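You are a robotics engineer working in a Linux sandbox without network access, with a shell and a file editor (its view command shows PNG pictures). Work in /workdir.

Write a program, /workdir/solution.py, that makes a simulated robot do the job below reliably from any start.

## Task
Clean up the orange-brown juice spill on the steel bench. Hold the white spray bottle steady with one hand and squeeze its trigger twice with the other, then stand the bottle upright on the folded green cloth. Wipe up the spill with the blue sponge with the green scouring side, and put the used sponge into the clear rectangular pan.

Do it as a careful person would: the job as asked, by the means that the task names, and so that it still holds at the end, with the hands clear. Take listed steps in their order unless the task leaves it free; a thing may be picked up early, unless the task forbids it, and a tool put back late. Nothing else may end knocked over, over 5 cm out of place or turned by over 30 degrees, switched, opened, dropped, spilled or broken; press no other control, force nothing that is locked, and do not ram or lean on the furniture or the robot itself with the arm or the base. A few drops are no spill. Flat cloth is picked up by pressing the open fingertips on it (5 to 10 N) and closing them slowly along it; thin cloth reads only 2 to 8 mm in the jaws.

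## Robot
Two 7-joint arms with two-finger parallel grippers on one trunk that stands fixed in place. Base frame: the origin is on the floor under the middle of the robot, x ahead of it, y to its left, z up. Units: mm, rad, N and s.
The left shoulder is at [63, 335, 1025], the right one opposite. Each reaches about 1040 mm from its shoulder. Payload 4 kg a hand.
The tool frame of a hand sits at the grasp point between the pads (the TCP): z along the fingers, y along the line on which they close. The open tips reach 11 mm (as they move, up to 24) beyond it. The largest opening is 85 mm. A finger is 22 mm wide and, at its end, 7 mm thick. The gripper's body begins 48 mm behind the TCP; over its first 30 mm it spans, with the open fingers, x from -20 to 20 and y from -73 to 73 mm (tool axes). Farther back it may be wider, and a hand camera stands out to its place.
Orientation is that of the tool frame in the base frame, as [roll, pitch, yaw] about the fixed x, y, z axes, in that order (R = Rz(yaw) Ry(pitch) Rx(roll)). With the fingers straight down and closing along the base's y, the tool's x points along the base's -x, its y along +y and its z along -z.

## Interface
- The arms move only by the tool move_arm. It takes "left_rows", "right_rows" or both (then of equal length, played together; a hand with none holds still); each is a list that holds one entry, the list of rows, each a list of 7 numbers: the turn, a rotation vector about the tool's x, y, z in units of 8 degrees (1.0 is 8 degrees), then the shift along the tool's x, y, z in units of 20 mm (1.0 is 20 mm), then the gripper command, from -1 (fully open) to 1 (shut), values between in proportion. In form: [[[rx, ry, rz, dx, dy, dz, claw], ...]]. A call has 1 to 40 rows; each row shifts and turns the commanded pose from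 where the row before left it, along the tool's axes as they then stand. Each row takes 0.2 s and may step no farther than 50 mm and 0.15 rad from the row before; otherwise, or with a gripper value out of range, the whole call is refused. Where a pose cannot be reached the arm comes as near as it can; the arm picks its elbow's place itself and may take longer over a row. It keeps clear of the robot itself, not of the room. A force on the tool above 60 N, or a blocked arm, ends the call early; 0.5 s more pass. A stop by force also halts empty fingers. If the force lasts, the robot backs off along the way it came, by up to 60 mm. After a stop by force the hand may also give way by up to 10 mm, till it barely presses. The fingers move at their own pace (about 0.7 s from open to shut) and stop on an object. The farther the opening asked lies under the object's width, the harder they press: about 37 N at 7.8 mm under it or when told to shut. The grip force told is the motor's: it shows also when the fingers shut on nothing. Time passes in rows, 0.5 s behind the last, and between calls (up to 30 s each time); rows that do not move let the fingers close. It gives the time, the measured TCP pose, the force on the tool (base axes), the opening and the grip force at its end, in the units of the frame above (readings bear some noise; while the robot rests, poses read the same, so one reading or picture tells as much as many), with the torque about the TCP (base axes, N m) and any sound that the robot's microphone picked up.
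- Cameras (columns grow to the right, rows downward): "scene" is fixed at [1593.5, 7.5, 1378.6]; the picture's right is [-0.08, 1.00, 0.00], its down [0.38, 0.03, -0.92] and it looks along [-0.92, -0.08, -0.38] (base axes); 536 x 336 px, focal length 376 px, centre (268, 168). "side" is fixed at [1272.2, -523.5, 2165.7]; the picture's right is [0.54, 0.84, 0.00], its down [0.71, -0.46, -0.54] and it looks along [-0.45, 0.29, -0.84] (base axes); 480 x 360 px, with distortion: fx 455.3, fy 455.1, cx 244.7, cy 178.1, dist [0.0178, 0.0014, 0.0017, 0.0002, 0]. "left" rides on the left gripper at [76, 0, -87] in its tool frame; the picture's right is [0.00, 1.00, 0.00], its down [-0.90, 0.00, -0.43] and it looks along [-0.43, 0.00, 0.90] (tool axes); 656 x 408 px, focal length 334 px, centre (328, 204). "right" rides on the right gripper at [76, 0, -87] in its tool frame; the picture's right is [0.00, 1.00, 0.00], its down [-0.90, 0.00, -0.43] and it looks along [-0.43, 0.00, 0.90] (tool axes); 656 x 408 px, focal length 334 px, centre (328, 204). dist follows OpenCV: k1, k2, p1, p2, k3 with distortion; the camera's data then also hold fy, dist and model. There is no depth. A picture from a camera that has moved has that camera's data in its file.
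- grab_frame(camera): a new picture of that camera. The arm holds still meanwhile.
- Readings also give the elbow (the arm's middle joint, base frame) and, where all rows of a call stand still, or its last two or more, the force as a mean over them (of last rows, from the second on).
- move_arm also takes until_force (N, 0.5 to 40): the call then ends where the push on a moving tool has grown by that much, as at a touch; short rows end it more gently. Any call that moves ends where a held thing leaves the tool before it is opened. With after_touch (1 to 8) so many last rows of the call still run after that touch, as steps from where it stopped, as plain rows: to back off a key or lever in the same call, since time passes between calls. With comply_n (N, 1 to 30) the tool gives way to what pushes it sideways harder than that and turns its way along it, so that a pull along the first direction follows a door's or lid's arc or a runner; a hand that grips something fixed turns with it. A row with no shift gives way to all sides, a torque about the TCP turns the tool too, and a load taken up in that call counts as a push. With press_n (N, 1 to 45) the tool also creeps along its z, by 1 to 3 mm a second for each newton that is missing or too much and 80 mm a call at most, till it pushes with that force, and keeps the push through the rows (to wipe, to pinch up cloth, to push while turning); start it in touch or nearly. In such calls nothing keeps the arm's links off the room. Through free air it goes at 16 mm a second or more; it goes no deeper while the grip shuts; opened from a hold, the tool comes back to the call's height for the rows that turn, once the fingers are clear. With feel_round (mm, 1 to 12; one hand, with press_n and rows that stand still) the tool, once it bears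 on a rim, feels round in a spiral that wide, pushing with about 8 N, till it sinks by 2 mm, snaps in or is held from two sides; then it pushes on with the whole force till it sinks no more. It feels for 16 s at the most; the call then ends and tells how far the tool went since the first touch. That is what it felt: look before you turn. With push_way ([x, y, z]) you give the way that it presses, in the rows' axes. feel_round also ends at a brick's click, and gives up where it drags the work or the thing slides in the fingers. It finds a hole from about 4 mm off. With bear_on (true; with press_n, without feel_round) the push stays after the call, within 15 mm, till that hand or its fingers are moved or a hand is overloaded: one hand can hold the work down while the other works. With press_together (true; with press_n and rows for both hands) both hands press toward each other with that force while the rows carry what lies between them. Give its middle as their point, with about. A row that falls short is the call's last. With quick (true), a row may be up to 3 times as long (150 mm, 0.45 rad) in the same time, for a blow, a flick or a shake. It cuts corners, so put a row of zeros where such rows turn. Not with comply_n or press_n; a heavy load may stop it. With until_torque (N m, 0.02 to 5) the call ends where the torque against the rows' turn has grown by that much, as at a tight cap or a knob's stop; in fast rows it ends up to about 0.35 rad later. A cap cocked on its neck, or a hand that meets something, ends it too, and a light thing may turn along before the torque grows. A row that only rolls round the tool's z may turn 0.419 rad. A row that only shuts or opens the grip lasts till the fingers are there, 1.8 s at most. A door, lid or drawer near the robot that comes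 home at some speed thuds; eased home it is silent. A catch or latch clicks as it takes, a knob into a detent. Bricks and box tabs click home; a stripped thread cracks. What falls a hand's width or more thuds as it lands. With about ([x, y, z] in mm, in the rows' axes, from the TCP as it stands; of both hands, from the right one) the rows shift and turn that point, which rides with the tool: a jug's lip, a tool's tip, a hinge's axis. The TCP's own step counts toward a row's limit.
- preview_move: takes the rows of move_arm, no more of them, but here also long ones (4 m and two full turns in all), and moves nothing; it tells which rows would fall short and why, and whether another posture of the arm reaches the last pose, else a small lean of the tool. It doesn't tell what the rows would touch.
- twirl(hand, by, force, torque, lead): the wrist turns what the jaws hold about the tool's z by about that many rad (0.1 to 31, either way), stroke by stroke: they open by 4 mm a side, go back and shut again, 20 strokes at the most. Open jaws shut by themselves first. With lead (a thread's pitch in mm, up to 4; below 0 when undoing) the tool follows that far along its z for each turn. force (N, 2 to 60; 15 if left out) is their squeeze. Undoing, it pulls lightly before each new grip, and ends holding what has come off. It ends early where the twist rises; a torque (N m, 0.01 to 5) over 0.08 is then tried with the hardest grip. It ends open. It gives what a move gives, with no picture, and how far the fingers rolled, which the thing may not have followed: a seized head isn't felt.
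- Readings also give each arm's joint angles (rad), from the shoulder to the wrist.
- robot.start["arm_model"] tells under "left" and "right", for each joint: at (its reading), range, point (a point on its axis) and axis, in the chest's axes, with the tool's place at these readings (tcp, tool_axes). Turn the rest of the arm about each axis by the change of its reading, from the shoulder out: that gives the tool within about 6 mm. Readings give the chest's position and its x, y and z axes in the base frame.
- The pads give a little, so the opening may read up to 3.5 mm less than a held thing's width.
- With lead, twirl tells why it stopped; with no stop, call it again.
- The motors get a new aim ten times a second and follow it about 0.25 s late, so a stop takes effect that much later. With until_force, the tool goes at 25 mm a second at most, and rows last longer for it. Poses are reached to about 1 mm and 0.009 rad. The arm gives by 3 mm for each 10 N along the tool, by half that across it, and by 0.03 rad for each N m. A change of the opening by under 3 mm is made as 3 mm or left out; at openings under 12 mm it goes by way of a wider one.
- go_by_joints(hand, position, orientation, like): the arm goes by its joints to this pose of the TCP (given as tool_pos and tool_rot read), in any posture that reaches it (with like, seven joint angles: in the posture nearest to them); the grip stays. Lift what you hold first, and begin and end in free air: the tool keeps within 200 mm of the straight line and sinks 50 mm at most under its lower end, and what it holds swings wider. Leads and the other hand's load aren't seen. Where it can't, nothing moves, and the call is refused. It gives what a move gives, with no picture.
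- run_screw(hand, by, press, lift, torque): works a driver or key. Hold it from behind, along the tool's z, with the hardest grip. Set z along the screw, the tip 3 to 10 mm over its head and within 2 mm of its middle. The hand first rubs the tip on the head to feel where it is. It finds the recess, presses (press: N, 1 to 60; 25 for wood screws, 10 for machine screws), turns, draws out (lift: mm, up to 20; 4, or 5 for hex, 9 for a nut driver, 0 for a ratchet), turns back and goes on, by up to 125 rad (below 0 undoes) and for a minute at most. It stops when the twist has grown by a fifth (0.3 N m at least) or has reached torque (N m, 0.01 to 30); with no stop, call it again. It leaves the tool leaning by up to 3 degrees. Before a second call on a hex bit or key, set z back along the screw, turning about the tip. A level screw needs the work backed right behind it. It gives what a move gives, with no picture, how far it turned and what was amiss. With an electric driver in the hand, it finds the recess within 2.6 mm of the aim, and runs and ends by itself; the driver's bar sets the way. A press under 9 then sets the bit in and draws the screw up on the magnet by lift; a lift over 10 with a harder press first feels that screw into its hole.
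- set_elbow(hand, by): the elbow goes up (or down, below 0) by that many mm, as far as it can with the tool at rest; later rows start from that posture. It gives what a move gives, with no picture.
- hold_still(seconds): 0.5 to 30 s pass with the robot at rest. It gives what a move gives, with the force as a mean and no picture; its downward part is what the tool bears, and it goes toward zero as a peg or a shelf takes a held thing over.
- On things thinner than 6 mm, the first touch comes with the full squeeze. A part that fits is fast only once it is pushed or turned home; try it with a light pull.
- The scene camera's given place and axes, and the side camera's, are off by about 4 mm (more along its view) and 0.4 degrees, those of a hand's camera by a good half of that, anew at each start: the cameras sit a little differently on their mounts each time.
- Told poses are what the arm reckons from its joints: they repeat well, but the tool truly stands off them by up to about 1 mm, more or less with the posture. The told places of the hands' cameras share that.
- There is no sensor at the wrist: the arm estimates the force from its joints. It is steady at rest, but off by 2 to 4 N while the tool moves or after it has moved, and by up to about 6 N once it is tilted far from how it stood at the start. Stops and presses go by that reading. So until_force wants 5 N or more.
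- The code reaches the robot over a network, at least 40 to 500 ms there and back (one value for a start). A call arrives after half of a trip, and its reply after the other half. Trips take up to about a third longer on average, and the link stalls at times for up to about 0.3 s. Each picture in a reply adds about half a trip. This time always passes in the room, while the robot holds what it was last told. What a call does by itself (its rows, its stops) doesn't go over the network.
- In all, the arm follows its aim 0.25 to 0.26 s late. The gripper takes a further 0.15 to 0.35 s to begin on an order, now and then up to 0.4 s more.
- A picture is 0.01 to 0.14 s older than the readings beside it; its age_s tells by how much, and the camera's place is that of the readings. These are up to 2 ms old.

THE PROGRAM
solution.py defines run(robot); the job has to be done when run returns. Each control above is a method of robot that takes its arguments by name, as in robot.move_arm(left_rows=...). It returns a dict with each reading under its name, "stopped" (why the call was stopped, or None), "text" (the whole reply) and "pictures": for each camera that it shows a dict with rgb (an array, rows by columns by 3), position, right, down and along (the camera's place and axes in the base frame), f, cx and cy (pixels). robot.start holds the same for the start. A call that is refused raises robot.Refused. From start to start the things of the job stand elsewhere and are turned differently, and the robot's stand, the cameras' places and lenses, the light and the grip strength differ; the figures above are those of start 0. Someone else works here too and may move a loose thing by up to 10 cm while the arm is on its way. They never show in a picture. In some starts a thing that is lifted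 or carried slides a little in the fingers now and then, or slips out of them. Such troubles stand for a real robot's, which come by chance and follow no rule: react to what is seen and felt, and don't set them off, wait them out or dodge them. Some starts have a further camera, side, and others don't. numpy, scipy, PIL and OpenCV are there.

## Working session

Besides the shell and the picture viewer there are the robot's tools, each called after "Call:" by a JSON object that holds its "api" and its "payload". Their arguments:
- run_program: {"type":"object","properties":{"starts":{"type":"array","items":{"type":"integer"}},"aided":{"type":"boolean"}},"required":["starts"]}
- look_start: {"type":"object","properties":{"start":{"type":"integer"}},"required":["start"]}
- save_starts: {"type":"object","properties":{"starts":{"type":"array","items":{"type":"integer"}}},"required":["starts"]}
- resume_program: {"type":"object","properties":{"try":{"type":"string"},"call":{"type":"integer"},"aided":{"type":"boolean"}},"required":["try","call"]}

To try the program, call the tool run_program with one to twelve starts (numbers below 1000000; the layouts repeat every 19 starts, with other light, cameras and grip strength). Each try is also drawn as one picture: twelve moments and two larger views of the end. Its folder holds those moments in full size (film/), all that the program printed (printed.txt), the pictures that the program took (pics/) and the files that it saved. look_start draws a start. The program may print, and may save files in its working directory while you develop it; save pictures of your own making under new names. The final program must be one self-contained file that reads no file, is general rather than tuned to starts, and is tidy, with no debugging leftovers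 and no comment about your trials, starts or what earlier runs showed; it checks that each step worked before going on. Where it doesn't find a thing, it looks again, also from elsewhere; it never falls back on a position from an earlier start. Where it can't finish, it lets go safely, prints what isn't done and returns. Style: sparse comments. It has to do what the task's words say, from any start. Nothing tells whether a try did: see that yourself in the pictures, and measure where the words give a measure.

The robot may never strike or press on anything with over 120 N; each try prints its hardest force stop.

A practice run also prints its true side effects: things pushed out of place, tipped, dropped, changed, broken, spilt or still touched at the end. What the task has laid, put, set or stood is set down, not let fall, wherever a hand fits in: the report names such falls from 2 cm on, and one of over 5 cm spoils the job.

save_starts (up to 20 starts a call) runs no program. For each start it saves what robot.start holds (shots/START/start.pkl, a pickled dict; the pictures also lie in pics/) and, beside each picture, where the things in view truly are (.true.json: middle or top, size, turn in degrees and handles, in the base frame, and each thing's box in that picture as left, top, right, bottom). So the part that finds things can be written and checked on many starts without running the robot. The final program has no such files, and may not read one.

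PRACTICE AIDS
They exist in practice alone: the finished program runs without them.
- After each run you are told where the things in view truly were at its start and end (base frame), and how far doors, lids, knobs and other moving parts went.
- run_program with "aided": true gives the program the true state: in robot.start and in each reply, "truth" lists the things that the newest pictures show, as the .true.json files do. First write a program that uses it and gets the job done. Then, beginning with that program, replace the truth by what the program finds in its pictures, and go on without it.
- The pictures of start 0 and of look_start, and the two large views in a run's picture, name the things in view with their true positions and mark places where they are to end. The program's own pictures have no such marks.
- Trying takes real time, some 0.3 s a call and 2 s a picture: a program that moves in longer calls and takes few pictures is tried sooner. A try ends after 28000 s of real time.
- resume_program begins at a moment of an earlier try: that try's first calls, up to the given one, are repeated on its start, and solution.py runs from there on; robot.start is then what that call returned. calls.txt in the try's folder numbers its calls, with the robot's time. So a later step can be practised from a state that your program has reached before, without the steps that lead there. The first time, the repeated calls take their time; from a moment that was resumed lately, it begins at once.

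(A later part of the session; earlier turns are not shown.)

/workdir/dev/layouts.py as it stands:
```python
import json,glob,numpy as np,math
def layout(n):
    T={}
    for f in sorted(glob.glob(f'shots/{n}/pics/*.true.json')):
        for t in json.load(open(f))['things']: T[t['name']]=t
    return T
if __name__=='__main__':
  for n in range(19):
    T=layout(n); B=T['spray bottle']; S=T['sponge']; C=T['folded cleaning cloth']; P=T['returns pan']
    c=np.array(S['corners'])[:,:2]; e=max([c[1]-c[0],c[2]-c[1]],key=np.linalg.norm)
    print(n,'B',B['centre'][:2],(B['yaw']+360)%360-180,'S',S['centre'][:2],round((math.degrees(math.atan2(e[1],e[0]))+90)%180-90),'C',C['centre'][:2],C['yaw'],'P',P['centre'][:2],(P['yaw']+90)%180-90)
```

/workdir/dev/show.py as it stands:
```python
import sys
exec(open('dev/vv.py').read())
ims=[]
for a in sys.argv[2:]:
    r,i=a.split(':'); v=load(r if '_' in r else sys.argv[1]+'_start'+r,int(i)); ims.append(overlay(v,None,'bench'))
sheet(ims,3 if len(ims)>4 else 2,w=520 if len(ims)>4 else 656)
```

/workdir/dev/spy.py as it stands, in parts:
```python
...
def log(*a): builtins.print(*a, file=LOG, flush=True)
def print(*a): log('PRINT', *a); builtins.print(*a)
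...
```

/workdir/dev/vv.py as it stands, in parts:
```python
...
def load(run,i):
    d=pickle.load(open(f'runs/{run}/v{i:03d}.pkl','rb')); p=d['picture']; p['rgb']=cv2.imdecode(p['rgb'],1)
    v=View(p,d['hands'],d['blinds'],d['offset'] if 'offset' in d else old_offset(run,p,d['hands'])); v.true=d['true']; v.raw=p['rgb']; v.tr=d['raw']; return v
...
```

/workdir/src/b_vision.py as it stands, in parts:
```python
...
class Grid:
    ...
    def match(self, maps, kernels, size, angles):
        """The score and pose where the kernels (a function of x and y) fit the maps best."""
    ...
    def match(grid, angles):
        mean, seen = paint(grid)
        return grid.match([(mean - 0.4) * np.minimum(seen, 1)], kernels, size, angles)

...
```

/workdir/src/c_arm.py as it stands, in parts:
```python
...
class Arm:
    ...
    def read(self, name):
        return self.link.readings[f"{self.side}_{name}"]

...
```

Call:
{"api": "run_program", "payload": {"starts": [11,12,14,15,16,17,18,27,28,29], "aided": true}}

```text
start 11: the program ran to its end; ended at 231 s after 100 calls; force stops 0; side effects: none; picture: runs/019_start11/film.png
truly, at the start (base frame, mm): spray bottle middle [624.0, 105.0, 935.0], turned 123.0 degrees; spray bottle trigger middle [645.0, 74.0, 1025.0], turned to -0.0 degrees (shut 0.0, open 20.0); folded cleaning cloth middle [667.0, 572.0, 810.0], turned -161.0 degrees; sponge middle [770.0, 5.0, 816.0]; returns pan middle [720.0, -409.0, 850.0], turned 91.0 degrees
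truly, at the end (base frame, mm): spray bottle middle [671.0, 566.0, 955.0], turned 134.0 degrees; spray bottle trigger middle [697.0, 540.0, 1045.0], turned to -0.0 degrees (shut 0.0, open 20.0); folded cleaning cloth middle [667.0, 572.0, 810.0], turned -161.0 degrees; sponge middle [719.0, -410.0, 820.0]; returns pan middle [718.0, -410.0, 850.0], turned 91.0 degrees; thermometer button middle [885.0, -7.0, 819.0], slid to -0.0 (shut 0.0, open 3.0); probe thermometer middle [885.0, -86.0, 809.0], turned -90.0 degrees
truly, parts that move: spray bottle trigger turns from 0 (shut) to 20 (open) degrees: -0 at the start, -0 to 20 on the way, -0 at the end; thermometer button slides from 0 (shut) to 3 (open) mm: -0 at the start, -0 to -0 on the way, -0 at the end; sealer switch turns from -22 (shut) to 22 (open) degrees: -22 at the start, -22 to -22 on the way, -22 at the end; printer switch turns from -22 (shut) to 22 (open) degrees: -22 at the start, -22 to -22 on the way, -22 at the end; deli scale tare button slides from 0 (shut) to 2 (open) mm: -0 at the start, -0 to -0 on the way, -0 at the end; print button slides from 0 (shut) to 3 (open) mm: -0 at the start, -0 to -0 on the way, -0 at the end; printer lid turns from 0 (shut) to 80 (open) degrees: -0 at the start, -0 to -0 on the way, -0 at the end
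The job is done.

start 12: the program ran to its end; ended at 280 s after 138 calls; force stops 0; side effects: none; picture: runs/019_start12/film.png
truly, at the start (base frame, mm): spray bottle middle [727.0, 185.0, 935.0], turned -64.0 degrees; spray bottle trigger middle [711.0, 218.0, 1025.0], turned to -0.0 degrees (shut 0.0, open 20.0); folded cleaning cloth middle [739.0, 473.0, 810.0], turned -22.0 degrees; sponge middle [755.0, 51.0, 816.0]; returns pan middle [653.0, -509.0, 850.0], turned -107.0 degrees
truly, at the end (base frame, mm): spray bottle middle [741.0, 473.0, 955.0], turned 136.0 degrees; spray bottle trigger middle [768.0, 447.0, 1045.0], turned to -0.0 degrees (shut 0.0, open 20.0); folded cleaning cloth middle [739.0, 473.0, 810.0], turned -22.0 degrees; sponge middle [659.0, -504.0, 820.0]; returns pan middle [653.0, -509.0, 850.0], turned -107.0 degrees
truly, parts that move: spray bottle trigger turns from 0 (shut) to 20 (open) degrees: -0 at the start, -0 to 20 on the way, -0 at the end; thermometer button slides from 0 (shut) to 3 (open) mm: -0 at the start, -0 to -0 on the way, -0 at the end; sealer switch turns from -22 (shut) to 22 (open) degrees: -22 at the start, -22 to -22 on the way, -22 at the end; printer switch turns from -22 (shut) to 22 (open) degrees: -22 at the start, -22 to -22 on the way, -22 at the end; print button slides from 0 (shut) to 3 (open) mm: -0 at the start, -0 to -0 on the way, -0 at the end; deli scale tare button slides from 0 (shut) to 2 (open) mm: -0 at the start, -0 to -0 on the way, -0 at the end
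The job is done.

start 14: the program ran to its end; ended at 252 s after 134 calls; force stops 0; side effects: none; picture: runs/019_start14/film.png
truly, at the start (base frame, mm): spray bottle middle [690.0, 60.0, 935.0], turned 122.0 degrees; spray bottle trigger middle [710.0, 29.0, 1025.0], turned to -0.0 degrees (shut 0.0, open 20.0); folded cleaning cloth middle [752.0, 441.0, 810.0], turned -166.0 degrees; sponge middle [831.0, 124.0, 816.0]; returns pan middle [719.0, -328.0, 850.0], turned 5.0 degrees
truly, at the end (base frame, mm): spray bottle middle [756.0, 436.0, 955.0], turned 134.0 degrees; spray bottle trigger middle [782.0, 409.0, 1045.0], turned to -0.0 degrees (shut 0.0, open 20.0); folded cleaning cloth middle [752.0, 441.0, 810.0], turned -165.0 degrees; sponge middle [718.0, -331.0, 820.0]; returns pan middle [718.0, -328.0, 850.0], turned 5.0 degrees
truly, parts that move: spray bottle trigger turns from 0 (shut) to 20 (open) degrees: -0 at the start, -0 to 20 on the way, -0 at the end; thermometer button slides from 0 (shut) to 3 (open) mm: -0 at the start, -0 to -0 on the way, -0 at the end; sealer switch turns from -22 (shut) to 22 (open) degrees: -22 at the start, -22 to -22 on the way, -22 at the end; printer switch turns from -22 (shut) to 22 (open) degrees: -22 at the start, -22 to -22 on the way, -22 at the end; print button slides from 0 (shut) to 3 (open) mm: -0 at the start, -0 to -0 on the way, -0 at the end; deli scale tare button slides from 0 (shut) to 2 (open) mm: -0 at the start, -0 to -0 on the way, -0 at the end
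Taking it again: the bottle has slid in the hand.
The job is done.

start 15: the program ran to its end; ended at 212 s after 100 calls; force stops 0; side effects: none; picture: runs/019_start15/film.png
truly, at the start (base frame, mm): spray bottle middle [698.0, -25.0, 935.0], turned -148.0 degrees; spray bottle trigger middle [729.0, -5.0, 1025.0], turned to -0.0 degrees (shut 0.0, open 20.0); folded cleaning cloth middle [662.0, 345.0, 810.0], turned 107.0 degrees; sponge middle [629.0, -174.0, 816.0]; returns pan middle [759.0, -346.0, 850.0], turned -9.0 degrees
truly, at the end (base frame, mm): spray bottle middle [661.0, 342.0, 955.0], turned 134.0 degrees; spray bottle trigger middle [687.0, 316.0, 1045.0], turned to -0.0 degrees (shut 0.0, open 20.0); folded cleaning cloth middle [662.0, 345.0, 810.0], turned 107.0 degrees; sponge middle [762.0, -346.0, 820.0]; returns pan middle [759.0, -347.0, 850.0], turned -9.0 degrees; thermometer button middle [935.0, -7.0, 819.0], slid to -0.0 (shut 0.0, open 3.0); probe thermometer middle [935.0, -86.0, 809.0], turned -90.0 degrees; fresh cut alpine reserve wedge middle [932.0, 169.0, 816.0], turned 100.0 degrees
truly, parts that move: spray bottle trigger turns from 0 (shut) to 20 (open) degrees: -0 at the start, -0 to 20 on the way, -0 at the end; thermometer button slides from 0 (shut) to 3 (open) mm: -0 at the start, -0 to -0 on the way, -0 at the end; printer switch turns from -22 (shut) to 22 (open) degrees: -22 at the start, -22 to -22 on the way, -22 at the end; sealer switch turns from -22 (shut) to 22 (open) degrees: -22 at the start, -22 to -22 on the way, -22 at the end; deli scale tare button slides from 0 (shut) to 2 (open) mm: -0 at the start, -0 to -0 on the way, -0 at the end; print button slides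 from 0 (shut) to 3 (open) mm: -0 at the start, -0 to -0 on the way, -0 at the end
The job is done.

start 16: the program ran to its end; ended at 257 s after 123 calls; force stops 0; side effects: none; picture: runs/019_start16/film.png
truly, at the start (base frame, mm): spray bottle middle [610.0, 162.0, 935.0], turned -22.0 degrees; spray bottle trigger middle [576.0, 175.0, 1025.0], turned to -0.0 degrees (shut 0.0, open 20.0); folded cleaning cloth middle [653.0, 515.0, 810.0], turned 22.0 degrees; sponge middle [734.0, 8.0, 816.0]; returns pan middle [672.0, -438.0, 850.0], turned 29.0 degrees
truly, at the end (base frame, mm): spray bottle middle [657.0, 515.0, 955.0], turned 135.0 degrees; spray bottle trigger middle [683.0, 489.0, 1045.0], turned to -0.0 degrees (shut 0.0, open 20.0); folded cleaning cloth middle [653.0, 515.0, 810.0], turned 22.0 degrees; sponge middle [673.0, -439.0, 820.0]; returns pan middle [672.0, -438.0, 850.0], turned 29.0 degrees; thermometer button middle [885.0, -57.0, 819.0], slid to -0.0 (shut 0.0, open 3.0); probe thermometer middle [885.0, -136.0, 809.0], turned -90.0 degrees
truly, parts that move: spray bottle trigger turns from 0 (shut) to 20 (open) degrees: -0 at the start, -0 to 20 on the way, -0 at the end; thermometer button slides from 0 (shut) to 3 (open) mm: -0 at the start, -0 to -0 on the way, -0 at the end; sealer switch turns from -22 (shut) to 22 (open) degrees: -22 at the start, -22 to -22 on the way, -22 at the end; printer switch turns from -22 (shut) to 22 (open) degrees: -22 at the start, -22 to -22 on the way, -22 at the end; print button slides from 0 (shut) to 3 (open) mm: -0 at the start, -0 to -0 on the way, -0 at the end; printer lid turns from 0 (shut) to 80 (open) degrees: -0 at the start, -0 to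 -0 on the way, -0 at the end; deli scale tare button slides from 0 (shut) to 2 (open) mm: -0 at the start, -0 to -0 on the way, -0 at the end
The job is done.

start 17: the program ran to its end; ended at 231 s after 118 calls; force stops 0; side effects: none; picture: runs/019_start17/film.png
truly, at the start (base frame, mm): spray bottle middle [750.0, 147.0, 935.0], turned 26.0 degrees; spray bottle trigger middle [717.0, 130.0, 1025.0], turned to -0.0 degrees (shut 0.0, open 20.0); folded cleaning cloth middle [706.0, 317.0, 810.0], turned -4.0 degrees; sponge middle [863.0, -15.0, 816.0]; returns pan middle [767.0, -427.0, 850.0], turned -89.0 degrees
truly, at the end (base frame, mm): spray bottle middle [711.0, 311.0, 955.0], turned 134.0 degrees; spray bottle trigger middle [736.0, 284.0, 1045.0], turned to -0.0 degrees (shut 0.0, open 20.0); folded cleaning cloth middle [706.0, 317.0, 810.0], turned -4.0 degrees; sponge middle [766.0, -433.0, 820.0]; returns pan middle [767.0, -427.0, 850.0], turned -89.0 degrees; thermometer button middle [985.0, -7.0, 819.0], slid to -0.0 (shut 0.0, open 3.0); probe thermometer middle [985.0, -86.0, 809.0], turned -90.0 degrees
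truly, parts that move: spray bottle trigger turns from 0 (shut) to 20 (open) degrees: -0 at the start, -0 to 20 on the way, -0 at the end; thermometer button slides from 0 (shut) to 3 (open) mm: -0 at the start, -0 to -0 on the way, -0 at the end; sealer switch turns from -22 (shut) to 22 (open) degrees: -22 at the start, -22 to -22 on the way, -22 at the end; print button slides from 0 (shut) to 3 (open) mm: -0 at the start, -0 to -0 on the way, -0 at the end; printer switch turns from -22 (shut) to 22 (open) degrees: -22 at the start, -22 to -22 on the way, -22 at the end; printer lid turns from 0 (shut) to 80 (open) degrees: -0 at the start, -0 to -0 on the way, -0 at the end; deli scale tare button slides from 0 (shut) to 2 (open) mm: -0 at the start, -0 to -0 on the way, -0 at the end
The job is done.

start 18: the program ran to its end; ended at 209 s after 111 calls; force stops 0; side effects: none; picture: runs/019_start18/film.png
truly, at the start (base frame, mm): spray bottle middle [702.0, 43.0, 935.0], turned 71.0 degrees; spray bottle trigger middle [690.0, 9.0, 1025.0], turned to -0.0 degrees (shut 0.0, open 20.0); folded cleaning cloth middle [673.0, 318.0, 810.0], turned -112.0 degrees; sponge middle [711.0, -89.0, 816.0]; returns pan middle [718.0, -555.0, 850.0], turned 148.0 degrees
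truly, at the end (base frame, mm): spray bottle middle [675.0, 314.0, 955.0], turned 120.0 degrees; spray bottle trigger middle [693.0, 282.0, 1045.0], turned to -0.0 degrees (shut 0.0, open 20.0); folded cleaning cloth middle [673.0, 318.0, 810.0], turned -112.0 degrees; sponge middle [720.0, -554.0, 820.0]; returns pan middle [718.0, -555.0, 850.0], turned 148.0 degrees; tub lid middle [925.0, -400.0, 885.0], turned -90.0 degrees; probe thermometer middle [935.0, -136.0, 809.0], turned -90.0 degrees
truly, parts that move: spray bottle trigger turns from 0 (shut) to 20 (open) degrees: -0 at the start, -0 to 20 on the way, -0 at the end; thermometer button slides from 0 (shut) to 3 (open) mm: -0 at the start, -0 to -0 on the way, -0 at the end; printer switch turns from -22 (shut) to 22 (open) degrees: -22 at the start, -22 to -22 on the way, -22 at the end; sealer switch turns from -22 (shut) to 22 (open) degrees: -22 at the start, -22 to -22 on the way, -22 at the end; print button slides from 0 (shut) to 3 (open) mm: -0 at the start, -0 to -0 on the way, -0 at the end; deli scale tare button slides from 0 (shut) to 2 (open) mm: -0 at the start, -0 to -0 on the way, -0 at the end
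The job is done.

start 27: the program ran to its end; ended at 245 s after 120 calls; force stops 0; side effects: none; picture: runs/019_start27/film.png
truly, at the start (base frame, mm): spray bottle middle [586.0, 164.0, 935.0], turned 174.0 degrees; spray bottle trigger middle [622.0, 160.0, 1025.0], turned to -0.0 degrees (shut 0.0, open 20.0); folded cleaning cloth middle [684.0, 352.0, 810.0], turned 89.0 degrees; sponge middle [757.0, -74.0, 816.0]; returns pan middle [643.0, -420.0, 850.0], turned -72.0 degrees
truly, at the end (base frame, mm): spray bottle middle [685.0, 349.0, 955.0], turned 133.0 degrees; spray bottle trigger middle [710.0, 322.0, 1045.0], turned to -0.0 degrees (shut 0.0, open 20.0); folded cleaning cloth middle [684.0, 352.0, 810.0], turned 89.0 degrees; sponge middle [644.0, -421.0, 820.0]; returns pan middle [643.0, -420.0, 850.0], turned -72.0 degrees; thermometer button middle [885.0, -57.0, 819.0], slid to -0.0 (shut 0.0, open 3.0)
truly, parts that move: spray bottle trigger turns from 0 (shut) to 20 (open) degrees: -0 at the start, -0 to 20 on the way, -0 at the end; thermometer button slides from 0 (shut) to 3 (open) mm: -0 at the start, -0 to -0 on the way, -0 at the end; sealer switch turns from -22 (shut) to 22 (open) degrees: -22 at the start, -22 to -22 on the way, -22 at the end; printer switch turns from -22 (shut) to 22 (open) degrees: -22 at the start, -22 to -22 on the way, -22 at the end; print button slides from 0 (shut) to 3 (open) mm: -0 at the start, -0 to -0 on the way, -0 at the end; printer lid turns from 0 (shut) to 80 (open) degrees: -0 at the start, -0 to -0 on the way, -0 at the end; deli scale tare button slides from 0 (shut) to 2 (open) mm: -0 at the start, -0 to -0 on the way, -0 at the end
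The job is done.

start 28: the program ran to its end; ended at 249 s after 118 calls; force stops 0; side effects: none; picture: runs/019_start28/film.png
truly, at the start (base frame, mm): spray bottle middle [590.0, 172.0, 935.0], turned -159.0 degrees; spray bottle trigger middle [624.0, 185.0, 1025.0], turned to -0.0 degrees (shut 0.0, open 20.0); folded cleaning cloth middle [657.0, 541.0, 810.0], turned 53.0 degrees; sponge middle [621.0, -8.0, 816.0]; returns pan middle [650.0, -383.0, 850.0], turned -108.0 degrees
truly, at the end (base frame, mm): spray bottle middle [661.0, 541.0, 955.0], turned 150.0 degrees; spray bottle trigger middle [693.0, 523.0, 1045.0], turned to -0.0 degrees (shut 0.0, open 20.0); folded cleaning cloth middle [657.0, 541.0, 810.0], turned 53.0 degrees; sponge middle [650.0, -384.0, 820.0]; returns pan middle [650.0, -383.0, 850.0], turned -108.0 degrees; thermometer button middle [885.0, -7.0, 819.0], slid to -0.0 (shut 0.0, open 3.0); probe thermometer middle [885.0, -86.0, 809.0], turned -90.0 degrees
truly, parts that move: spray bottle trigger turns from 0 (shut) to 20 (open) degrees: -0 at the start, -0 to 20 on the way, -0 at the end; thermometer button slides from 0 (shut) to 3 (open) mm: -0 at the start, -0 to -0 on the way, -0 at the end; sealer switch turns from -22 (shut) to 22 (open) degrees: -22 at the start, -22 to -22 on the way, -22 at the end; printer switch turns from -22 (shut) to 22 (open) degrees: -22 at the start, -22 to -22 on the way, -22 at the end; deli scale tare button slides from 0 (shut) to 2 (open) mm: -0 at the start, -0 to -0 on the way, -0 at the end; print button slides from 0 (shut) to 3 (open) mm: -0 at the start, -0 to -0 on the way, -0 at the end
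The job is done.

start 29: the program ran to its end; ended at 253 s after 112 calls; force stops 0; side effects: none; picture: runs/019_start29/film.png
truly, at the start (base frame, mm): spray bottle middle [905.0, -2.0, 935.0], turned -113.0 degrees; spray bottle trigger middle [919.0, 32.0, 1025.0], turned to -0.0 degrees (shut 0.0, open 20.0); folded cleaning cloth middle [735.0, 324.0, 810.0], turned -89.0 degrees; sponge middle [709.0, 83.0, 816.0]; returns pan middle [731.0, -378.0, 850.0], turned 118.0 degrees
truly, at the end (base frame, mm): spray bottle middle [736.0, 322.0, 955.0], turned 136.0 degrees; spray bottle trigger middle [762.0, 296.0, 1045.0], turned to -0.0 degrees (shut 0.0, open 20.0); folded cleaning cloth middle [735.0, 324.0, 810.0], turned -89.0 degrees; sponge middle [736.0, -378.0, 820.0]; returns pan middle [731.0, -378.0, 850.0], turned 118.0 degrees
truly, parts that move: spray bottle trigger turns from 0 (shut) to 20 (open) degrees: -0 at the start, -0 to 20 on the way, -0 at the end; thermometer button slides from 0 (shut) to 3 (open) mm: -0 at the start, -0 to -0 on the way, -0 at the end; print button slides from 0 (shut) to 3 (open) mm: -0 at the start, -0 to -0 on the way, -0 at the end; printer switch turns from -22 (shut) to 22 (open) degrees: -22 at the start, -22 to -22 on the way, -22 at the end; deli scale tare button slides from 0 (shut) to 2 (open) mm: -0 at the start, -0 to -0 on the way, -0 at the end; printer lid turns from 0 (shut) to 80 (open) degrees: -0 at the start, -0 to -0 on the way, -0 at the end; sealer switch turns from -22 (shut) to 22 (open) degrees: -22 at the start, -22 to -22 on the way, -22 at the end
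The job is done.
```

```bash
cd /workdir && cat > dev/scan.py <<'E'
import sys,glob,re,collections
import numpy as np
Q=collections.defaultdict(list)
for g in sys.argv[1:]:
  for p in sorted(glob.glob(f'runs/{g}*/log.txt')):
    run=p.split('/')[1]; L=open(p).read().split('\n'); held=False
    for i,l in enumerate(L):
        m=re.match(r'\s+SEE (\w+) (\w+) v\[(.*?)\] q([\d.-]+) .*?err ([\d.]+) ([\d.-]+)',l)
        if m: Q[m[1],m[2],min(m[3].count(',')+1,3)].append((float(m[4]),float(m[5]),abs(float(m[6])),run,i+1))
        if 'PRINT' in l and 'done.' not in l or 'refused' in l or ' dq' in l: print(run,i+1,l[:160])
        if 'traces' in l and not re.search(r'\] 0 ',l): print(run,i+1,l[:160])
        m=re.search(r' (go|gr)\d* [lr] .*? w([\d.]+) g([\d.-]+).*\| (\w+)',l)
        if m and float(m[3])<1: print(run,i+1,'MOVED?',l[:170])
for k in sorted(Q):
    v=Q[k]; a=np.array([x[:3] for x in v])
    print(k,len(v),'q',np.percentile(a[:,0],[0,10,50]).round(2).tolist(),'e',np.percentile(a[:,1],[50,90,100]).round(1).tolist(),'a',np.percentile(a[:,2],[50,90,100]).round(1).tolist(),min(v)[3:],max(v,key=lambda x:x[1])[3:])
E
python dev/scan.py 019
```

```text
019_start11 36   28 t72.5 go r [ 450 -282 1242] F[0 0 2] w85.3 g0.0 dq0.08 
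019_start11 38   !! refused go_by_joints was refused: it found no way there; nothing moved
019_start11 79   64 t152.3 go r [ 523 -543 1281] F[0 0 1] w85.3 g0.0 dq0.86 
019_start11 81   66 t162.6 go r [ 782    1 1178] F[-2  0  0] w85.3 g0.0 dq0.12 
019_start11 82   67 t164.4 go r [737  25 962] F[0 1 0] w85.3 g0.0 dq0.08 
019_start12 93   !! refused go_by_joints was refused: it found no way there; nothing moved
019_start12 134   103 t210.5 go r [ 531 -542 1263] F[-2  0 -2] w84.7 g0.0 dq0.94 
019_start12 136   105 t220.3 go r [ 772   48 1188] F[-2  0  0] w84.7 g0.1 dq0.08 
019_start14 33 PRINT Taking it again: the bottle has slid in the hand.
019_start14 44   34 t68.0 go l [ 599  180 1053] F[-1  4  1] w85.2 g0.1 dq0.05 
019_start14 59   !! refused go_by_joints was refused: it found no way there; nothing moved
019_start15 39   !! refused go_by_joints was refused: it found no way there; nothing moved
019_start15 41   !! refused go_by_joints was refused: it found no way there; nothing moved
019_start15 64   53 t123.6 go r [ 508   10 1220] F[-3  2  0] w85.2 g0.1 dq0.05 
019_start15 83   68 t148.9 go r [ 460 -390 1044] F[-2 -1  0] w85.2 g0.2 dq0.05 
019_start16 25   17 t51.6 go r [ 466   80 1208] F[ 0 -1 -1] w85.1 g0.1 dq0.06 
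019_start16 26   18 t53.7 go r [ 476  221 1044] F[ 0 -2 -1] w85.1 g0.0 dq0.06 
019_start16 44   33 t85.6 go r [ 470 -379 1200] F[ 1 -1  2] w85.1 g0.1 dq0.06 
019_start16 63   !! refused go_by_joints was refused: it found no way there; nothing moved
019_start16 64   !! refused go_by_joints was refused: it found no way there; nothing moved
019_start16 67   !! refused go_by_joints was refused: it found no way there; nothing moved
019_start16 91   73 t162.9 go r [ 503  184 1220] F[2 0 0] w85.1 g0.1 dq0.07 
019_start16 142   119 t254.8 go r [ 470 -379 1199] F[ 2  0 -3] w48.3 g0.1 dq0.06 
019_start17 58   !! refused go_by_joints was refused: it found no way there; nothing moved
019_start17 59   !! refused go_by_joints was refused: it found no way there; nothing moved
019_start17 62   !! refused go_by_joints was refused: it found no way there; nothing moved
019_start17 84   66 t137.8 go r [ 482  217 1286] F[-2  1 -1] w85.2 g0.1 dq0.06 
019_start17 85   67 t142.5 go r [ 554  -15 1219] F[-2  0 -2] w85.2 g0.1 dq0.08 
019_start18 59   !! refused go_by_joints was refused: it found no way there; nothing moved
019_start18 82   64 t130.7 go r [ 524  -14 1220] F[0 0 3] w85.3 g0.0 dq0.05 
019_start27 22   14 t42.7 go r [ 704 -173 1190] F[-1 -3 -1] w84.7 g0.0 dq0.05 
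019_start27 69   !! refused go_by_joints was refused: it found no way there; nothing moved
019_start28 22   14 t48.0 go r [ 575  -14 1079] F[-2 -2  2] w85.3 g0.1 dq0.06 
019_start28 23   15 t51.2 go r [ 442  111 1153] F[-3  0  2] w85.3 g0.0 dq0.06 
019_start28 24   16 t52.4 go r [ 454  117 1070] F[-2  0  3] w85.3 g0.0 dq0.07 
019_start28 51   37 t97.2 go l [ 658  125 1209] F[-1  0  1] w85.3 g0.1 dq0.05 
019_start28 53   39 t102.8 go l [ 499  115 1052] F[-2  0  1] w85.3 g0.1 dq0.06 
019_start28 70   !! refused go_by_joints was refused: it found no way there; nothing moved
019_start29 40   28 t70.6 go r [ 712 -194 1260] F[-3  1 -2] w85.2 g0.0 dq0.09 
019_start29 104   79 t184.2 go r [ 584 -294 1414] F[-5  2 -2] w85.2 g0.0 dq0.08 
('find_bottle', 'bottle', 2) 8 q [0.22, 0.32, 0.45] e [3.0, 121.5, 156.6] a [2.8, 113.8, 117.0] ('019_start28', 59) ('019_start15', 25)
('find_bottle', 'bottle', 3) 10 q [0.43, 0.43, 0.52] e [2.0, 3.7, 4.3] a [0.8, 2.1, 3.0] ('019_start29', 9) ('019_start27', 9)
('find_cloth', 'cloth', 1) 10 q [0.72, 0.75, 0.78] e [3.2, 4.2, 5.0] a [0.5, 2.0, 2.5] ('019_start12', 117) ('019_start17', 87)
('find_cloth', 'cloth', 2) 10 q [0.71, 0.71, 0.73] e [2.8, 4.2, 5.0] a [1.0, 2.5, 2.5] ('019_start11', 71) ('019_start28', 103)
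('find_cloth', 'cloth', 3) 10 q [0.72, 0.73, 0.77] e [2.1, 4.6, 5.7] a [0.8, 2.5, 2.5] ('019_start18', 10) ('019_start15', 10)
('find_pan', 'pan', 2) 20 q [0.27, 0.29, 0.32] e [1.4, 2.2, 3.2] a [0.5, 1.1, 2.5] ('019_start11', 113) ('019_start14', 155)
('find_pan', 'pan', 3) 10 q [0.31, 0.33, 0.36] e [1.4, 1.5, 2.0] a [0.5, 0.5, 1.0] ('019_start11', 11) ('019_start12', 13)
('find_sponge', 'sponge', 2) 33 q [0.64, 0.67, 0.9] e [1.0, 2.5, 3.8] a [0.4, 2.6, 4.1] ('019_start15', 114) ('019_start11', 114)
('find_sponge', 'sponge', 3) 10 q [0.66, 0.71, 0.78] e [1.2, 2.2, 3.6] a [0.8, 1.2, 1.5] ('019_start18', 12) ('019_start12', 14)
('refit_bottle', 'bottle', 1) 40 q [0.63, 0.71, 0.76] e [1.9, 3.5, 4.5] a [0.8, 1.8, 2.3] ('019_start29', 85) ('019_start28', 93)
('refit_bottle', 'bottle', 2) 76 q [0.44, 0.5, 0.56] e [2.0, 3.6, 6.6] a [0.9, 2.6, 4.6] ('019_start29', 37) ('019_start27', 29)
('refit_bottle', 'bottle', 3) 38 q [0.41, 0.46, 0.53] e [1.9, 4.0, 4.9] a [0.5, 1.5, 2.5] ('019_start11', 29) ('019_start27', 56)
```

View /workdir/runs/019_start15/film.png

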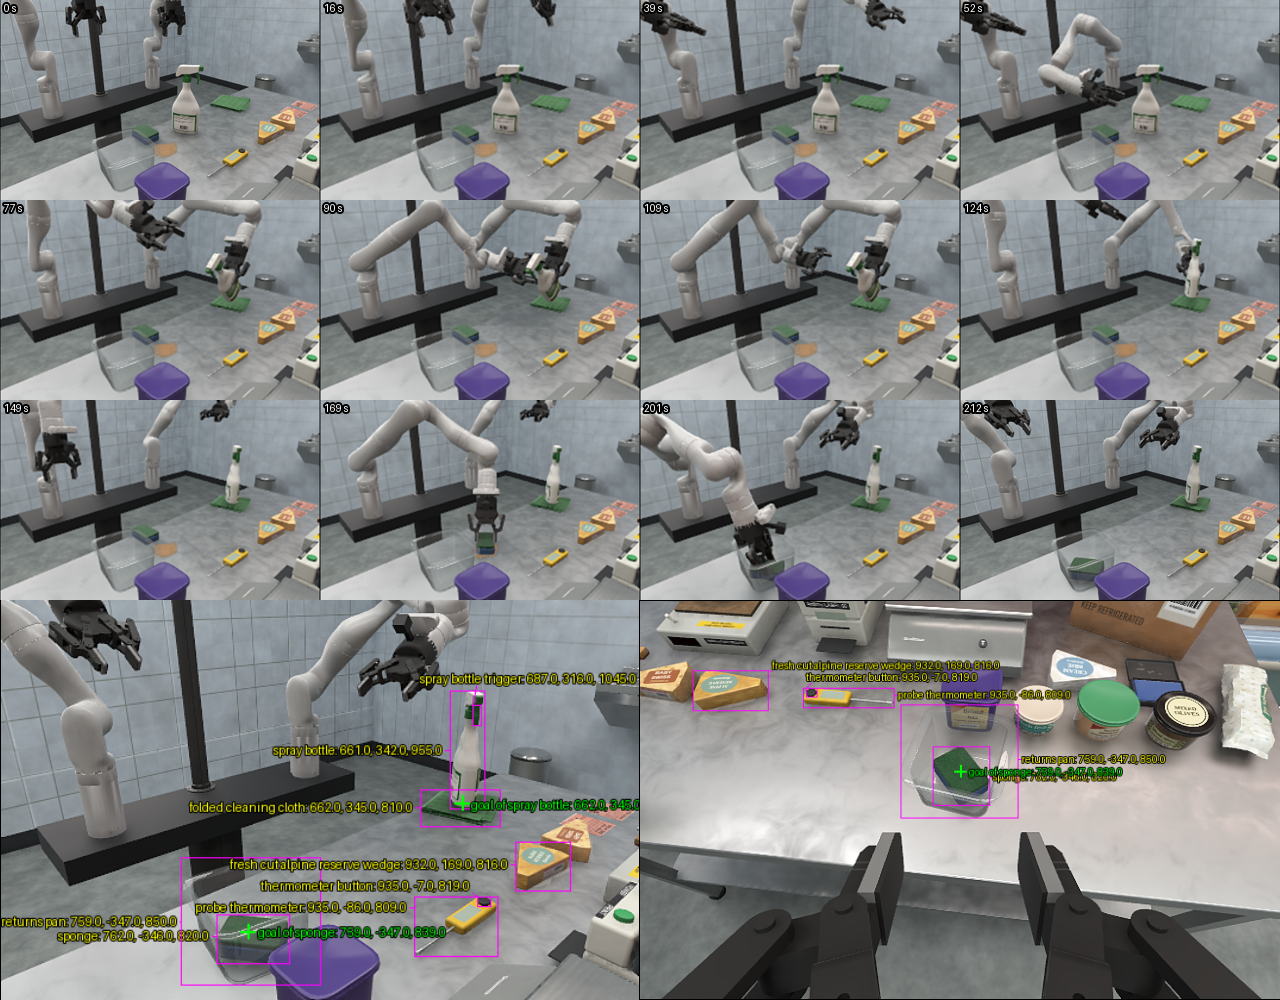

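```bash
cd /workdir && grep -B1 -A1 "find_bottle bottle v\[[0-9]*, [0-9]*\]" runs/019*/log.txt | grep SEE | sed 's/runs.019_//; s/.log.txt//; s/  */ /g' | cut -c1-140; sed -n 72,84p runs/019_start11/log.txt; sed -n 130,138p runs/019_start12/log.txt
```

```text
start11- SEE refit_bottle bottle v[4, 5] q0.47 at [625.5 105.5 800. ] -54 err 2.4 3.0 (0.0s)
start11: SEE find_bottle bottle v[4, 5] q0.46 at [625.5 106. 800. ] -53 err 2.3 3.5 (0.3s)
start11- SEE refit_bottle bottle v[0, 1, 2, 3, 4, 5] q0.42 at [622. 108. 800.] -56 err 2.1 0.5 (0.1s)
start12- SEE refit_bottle bottle v[18, 19] q0.49 at [721.9 191.7 800. ] 59 err 1.1 -0.5 (0.0s)
start12: SEE find_bottle bottle v[18, 19] q0.50 at [722.9 194.2 800. ] 58 err 3.6 -2.0 (0.2s)
start12- SEE refit_bottle bottle v[14, 15, 16, 17, 18, 19] q0.53 at [721.9 191.2 800. ] 59 err 0.6 -1.0 (0.1s)
start15- SEE refit_bottle bottle v[4, 5] q0.50 at [694. -27.5 800. ] 34 err 3.2 2.0 (0.0s)
start15: SEE find_bottle bottle v[4, 5] q0.36 at [552. 34. 800.] -85 err 156.6 -117.0 (0.4s)
start15- SEE refit_bottle bottle v[0, 1, 2, 3, 4, 5] q0.50 at [696.5 -26. 800. ] 32 err 0.3 0.0 (0.1s)
start28- SEE refit_bottle bottle v[10, 11] q0.44 at [626.9 187.6 800. ] 32 err 4.6 2.3 (0.0s)
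start28: SEE find_bottle bottle v[10, 11] q0.44 at [626.9 188.1 800. ] 32 err 4.2 2.5 (0.4s)
start28- SEE refit_bottle bottle v[8, 9, 10, 11] q0.49 at [626.9 190.1 800. ] 31 err 3.0 0.8 (0.1s)
start28- SEE refit_bottle bottle v[12, 13] q0.46 at [628.4 189.6 800. ] 30 err 2.1 0.3 (0.0s)
start28: SEE find_bottle bottle v[12, 13] q0.22 at [556.4 114.1 800. ] -83 err 106.4 -112.5 (0.3s)
start28- SEE refit_bottle bottle v[8, 9, 10, 11, 12, 13] q0.47 at [626.9 189.6 800. ] 31 err 3.2 0.8 (0.1s)
start29- SEE refit_bottle bottle v[8, 9] q0.44 at [808.7 -10.6 800. ] -2 err 0.9 -0.9 (0.1s)
start29: SEE find_bottle bottle v[8, 9] q0.44 at [809.7 -11.1 800. ] -2 err 0.3 -1.0 (0.4s)
start29- SEE refit_bottle bottle v[8, 9] q0.44 at [808.7 -10.6 800. ] -2 err 0.9 -0.9 (0.1s)
start29- SEE refit_bottle bottle v[10, 11] q0.46 at [808.2 -10.6 800. ] 1 err 1.3 2.1 (0.0s)
start29: SEE find_bottle bottle v[10, 11] q0.46 at [809.2 -10.6 800. ] 1 err 0.5 2.0 (0.3s)
start29- SEE refit_bottle bottle v[8, 9, 10, 11] q0.44 at [809.2 -10.6 800. ] -1 err 0.5 -0.4 (0.1s)
start29- SEE refit_bottle bottle v[12, 13] q0.50 at [806.2 -10.6 800. ] 1 err 3.3 1.6 (0.0s)
start29: SEE find_bottle bottle v[12, 13] q0.50 at [807.2 -10.6 800. ] 2 err 2.3 3.0 (0.3s)
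start29- SEE refit_bottle bottle v[8, 9, 10, 11, 12, 13] q0.45 at [808.7 -10.6 800. ] -1 err 0.9 -0.4 (0.1s)
  60 t143.4 mo18 r [ 469 -380 1201] F[-2  0  1] w85.3 g0.0 
  61 t146.3 mo10 l [ 470  380 1200] F[-4  2  0] w85.3 g0.1 
> plan_wiping
   plan cost 9.6
  62 t147.8 mo1 l [ 471  380 1200] F[-3  2 -1] w85.3 g0.1 
> take right sponge
  63 t148.8 mo1 r [ 470 -380 1201] F[-1  0  1] w85.3 g0.1 
  64 t152.3 go r [ 523 -543 1281] F[0 0 1] w85.3 g0.0 dq0.86 
  65 t157.4 go r [ 741 -336 1088] F[0 0 1] w85.3 g0.1 
  66 t162.6 go r [ 782    1 1178] F[-2  0  0] w85.3 g0.0 dq0.12 
  67 t164.4 go r [737  25 962] F[0 1 0] w85.3 g0.0 dq0.08 
    SEE find_sponge sponge v[17, 18] q0.91 at [770.   5. 800.] 136 err 0.0 0.1 (0.2s)
  70 t167.6 mo6 r [769   5 883] F[0 0 0] w85.3 g0.0 
   plan cost 8.7
  101 t205.4 mo1 l [ 470  381 1201] F[ 0  0 -4] w85.1 g0.0 
> take right sponge
  102 t207.0 mo1 r [ 470 -380 1201] F[-1  1 -1] w84.7 g0.0 
  103 t210.5 go r [ 531 -542 1263] F[-2  0 -2] w84.7 g0.0 dq0.94 
  104 t215.4 go r [ 738 -304 1068] F[-2  0  0] w84.7 g0.1 
  105 t220.3 go r [ 772   48 1188] F[-2  0  0] w84.7 g0.1 dq0.08 
  106 t221.9 go r [720  66 961] F[-1  0  1] w84.7 g0.1 
    SEE find_sponge sponge v[29, 30] q0.90 at [756.  51. 800.] 147 err 1.0 -0.7 (0.1s)
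```

```bash
cd /workdir && python dev/show.py 019 15:4 15:5 28:12 28:13
```

```text
(no output)
```

View /workdir/dev/m1.png

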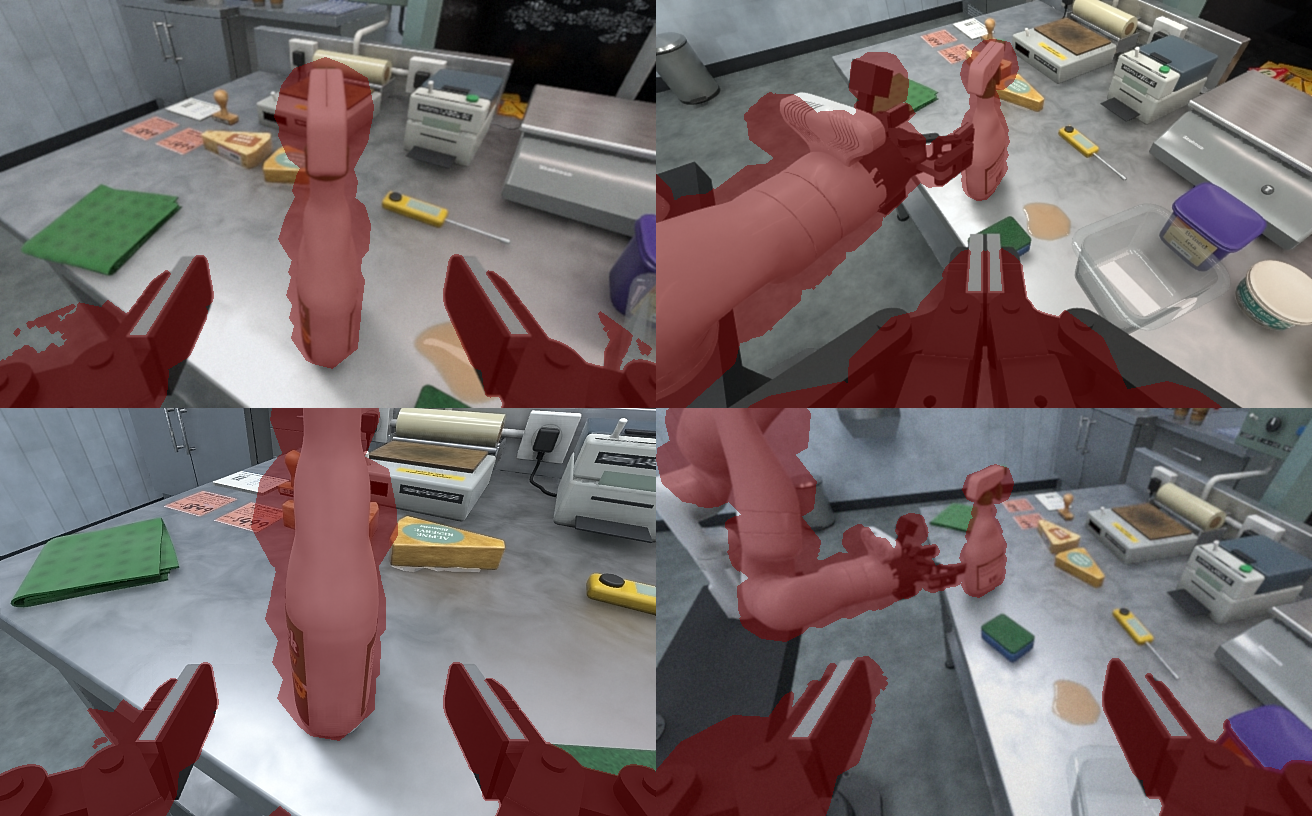

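```bash
cd /workdir && cat > dev/moves.py <<'E'
import sys,glob,re
import numpy as np
for g in sys.argv[1:]:
  for p in sorted(glob.glob(f'runs/{g}*/log.txt')):
    run=p.split('/')[1]; G={'l':0,'r':0}; last={}; prevG=0
    for i,l in enumerate(open(p).read().split('\n')):
        m=re.match(r'\s+\d+ t[\d.]+ \w+ ([lr]) .*? w([\d.]+) g([\d.-]+)',l)
        if not m: continue
        was=max(G.values()); G[m[1]]=float(m[3]) if float(m[2])>20 else 0
        for n,c in re.findall(r'\| (\w+) \[(.*?)\]',l):
            c=np.array(c.split(),float); d=np.linalg.norm(c-last[n]) if n in last else -1; last[n]=c
            if (n in('pan','cloth') or max(was,*G.values())<1) and (d>8 or d<0): print(run,i+1,n,round(d),l[:150])
E
python dev/moves.py 013 017 019 | grep -v " pan -1 .* r \| cloth -1 .* l " | head -30
```

```text
013_start2 126 bottle 918   95 t230.6 mo14 l [ 671  330 1052] F[-1  2 -1] w85.1 g0.0 | bottle [ 382 -195   27] y129 t91 heard: thud, thud 
017_start10 131 sponge 42   104 t240.6 mo4 r [ 742 -380  887] F[ 0 -1 -1] w64.8 g0.3 | sponge [ 739 -379  863] 
017_start10 146 sponge 81   116 t261.8 go r [ 702 -465  968] F[-1 -2  0] w85.1 g0.2 | sponge [ 952 -292   16] 
017_start2 159 sponge 32   130 t276.9 mo4 r [ 771 -466  888] F[0 0 0] w65.2 g0.1 | sponge [ 764 -466  852] 
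017_start2 160 sponge 18   131 t278.4 mo1 r [ 770 -466  888] F[1 0 0] w35.3 g0.1 | sponge [ 776 -466  839] 
017_start2 161 sponge 22   132 t280.1 mo5 r [ 772 -466  961] F[-2 -1  1] w35.3 g0.1 | sponge [ 765 -464  820] 
017_start3 160 sponge 35   128 t286.4 mo4 r [ 752 -332  887] F[1 2 0] w64.8 g0.1 | sponge [ 754 -330  854] 
017_start3 166 sponge 15   132 t293.9 mo1 r [ 668 -346 1038] F[1 2 0] w85.2 g0.1 | sponge [ 751 -356  851] 
017_start8 138 sponge 36   114 t275.6 mo4 r [ 652 -424  889] F[0 1 0] w65.6 g0.1 | sponge [ 650 -424  856] 
017_start8 149 sponge 230   122 t299.7 mo6 r [ 650 -281 1202] F[ 0  0 -1] w34.8 g0.0 | sponge [ 669 -236 1157] 
017_start8 150 sponge 17   123 t302.3 mo1 r [ 650 -280 1201] F[0 0 0] w0.0 g26.8 | sponge [ 669 -253 1155] 
017_start8 152 sponge 314   127 t308.9 mo12 r [ 567 -326 1200] F[-1  2 -1] w0.0 g27.2 | sponge [ 772 -223  860] heard: thud, thud row 6 (right hand): the held thing left the to
017_start8 156 sponge 105   128 t312.2 mo12 l [ 650  280 1200] F[1 0 0] w0.0 g26.7 | sponge [ 869 -206  824] 
017_start9 134 sponge 44   110 t230.1 mo4 r [ 656 -380  889] F[ 1  0 -2] w65.4 g0.1 | sponge [ 655 -381  865] 
017_start9 149 sponge 67   124 t254.5 gr l [ 650  280 1200] F[-1 -1  0] w0.0 g29.3 | sponge [ 762 -154  870] 
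017_start9 150 sponge 123   125 t254.5 gr r [ 650 -280 1199] F[1 0 0] w0.0 g29.0 | sponge [739 -38 838] 
017_start9 151 sponge 18   126 t258.3 mo12 l [ 470  380 1200] F[ 1 -4  1] w0.0 g28.6 | sponge [726 -27 832] 
```

```bash
cd /workdir && cat > dev/t.py <<'E'
import sys,glob,pickle,numpy as np
sys.path.insert(0,'dev')
from layouts import layout
N={'bottle':'spray bottle','sponge':'sponge','cloth':'folded cleaning cloth','pan':'returns pan'}
n=0
for p in sorted(glob.glob('runs/*/v003.pkl')):
    run=p.split('/')[1]; s=int(run.split('start')[1]); d=pickle.load(open(p,'rb')); L=layout(s%19); n+=1
    for k,t in d['raw'].items():
        e=np.linalg.norm(np.array(t['centre'])-L[N[k]]['centre'])
        if e>3: print(run,k,round(e))
print(n)
E
python dev/t.py
```

```text
38
```

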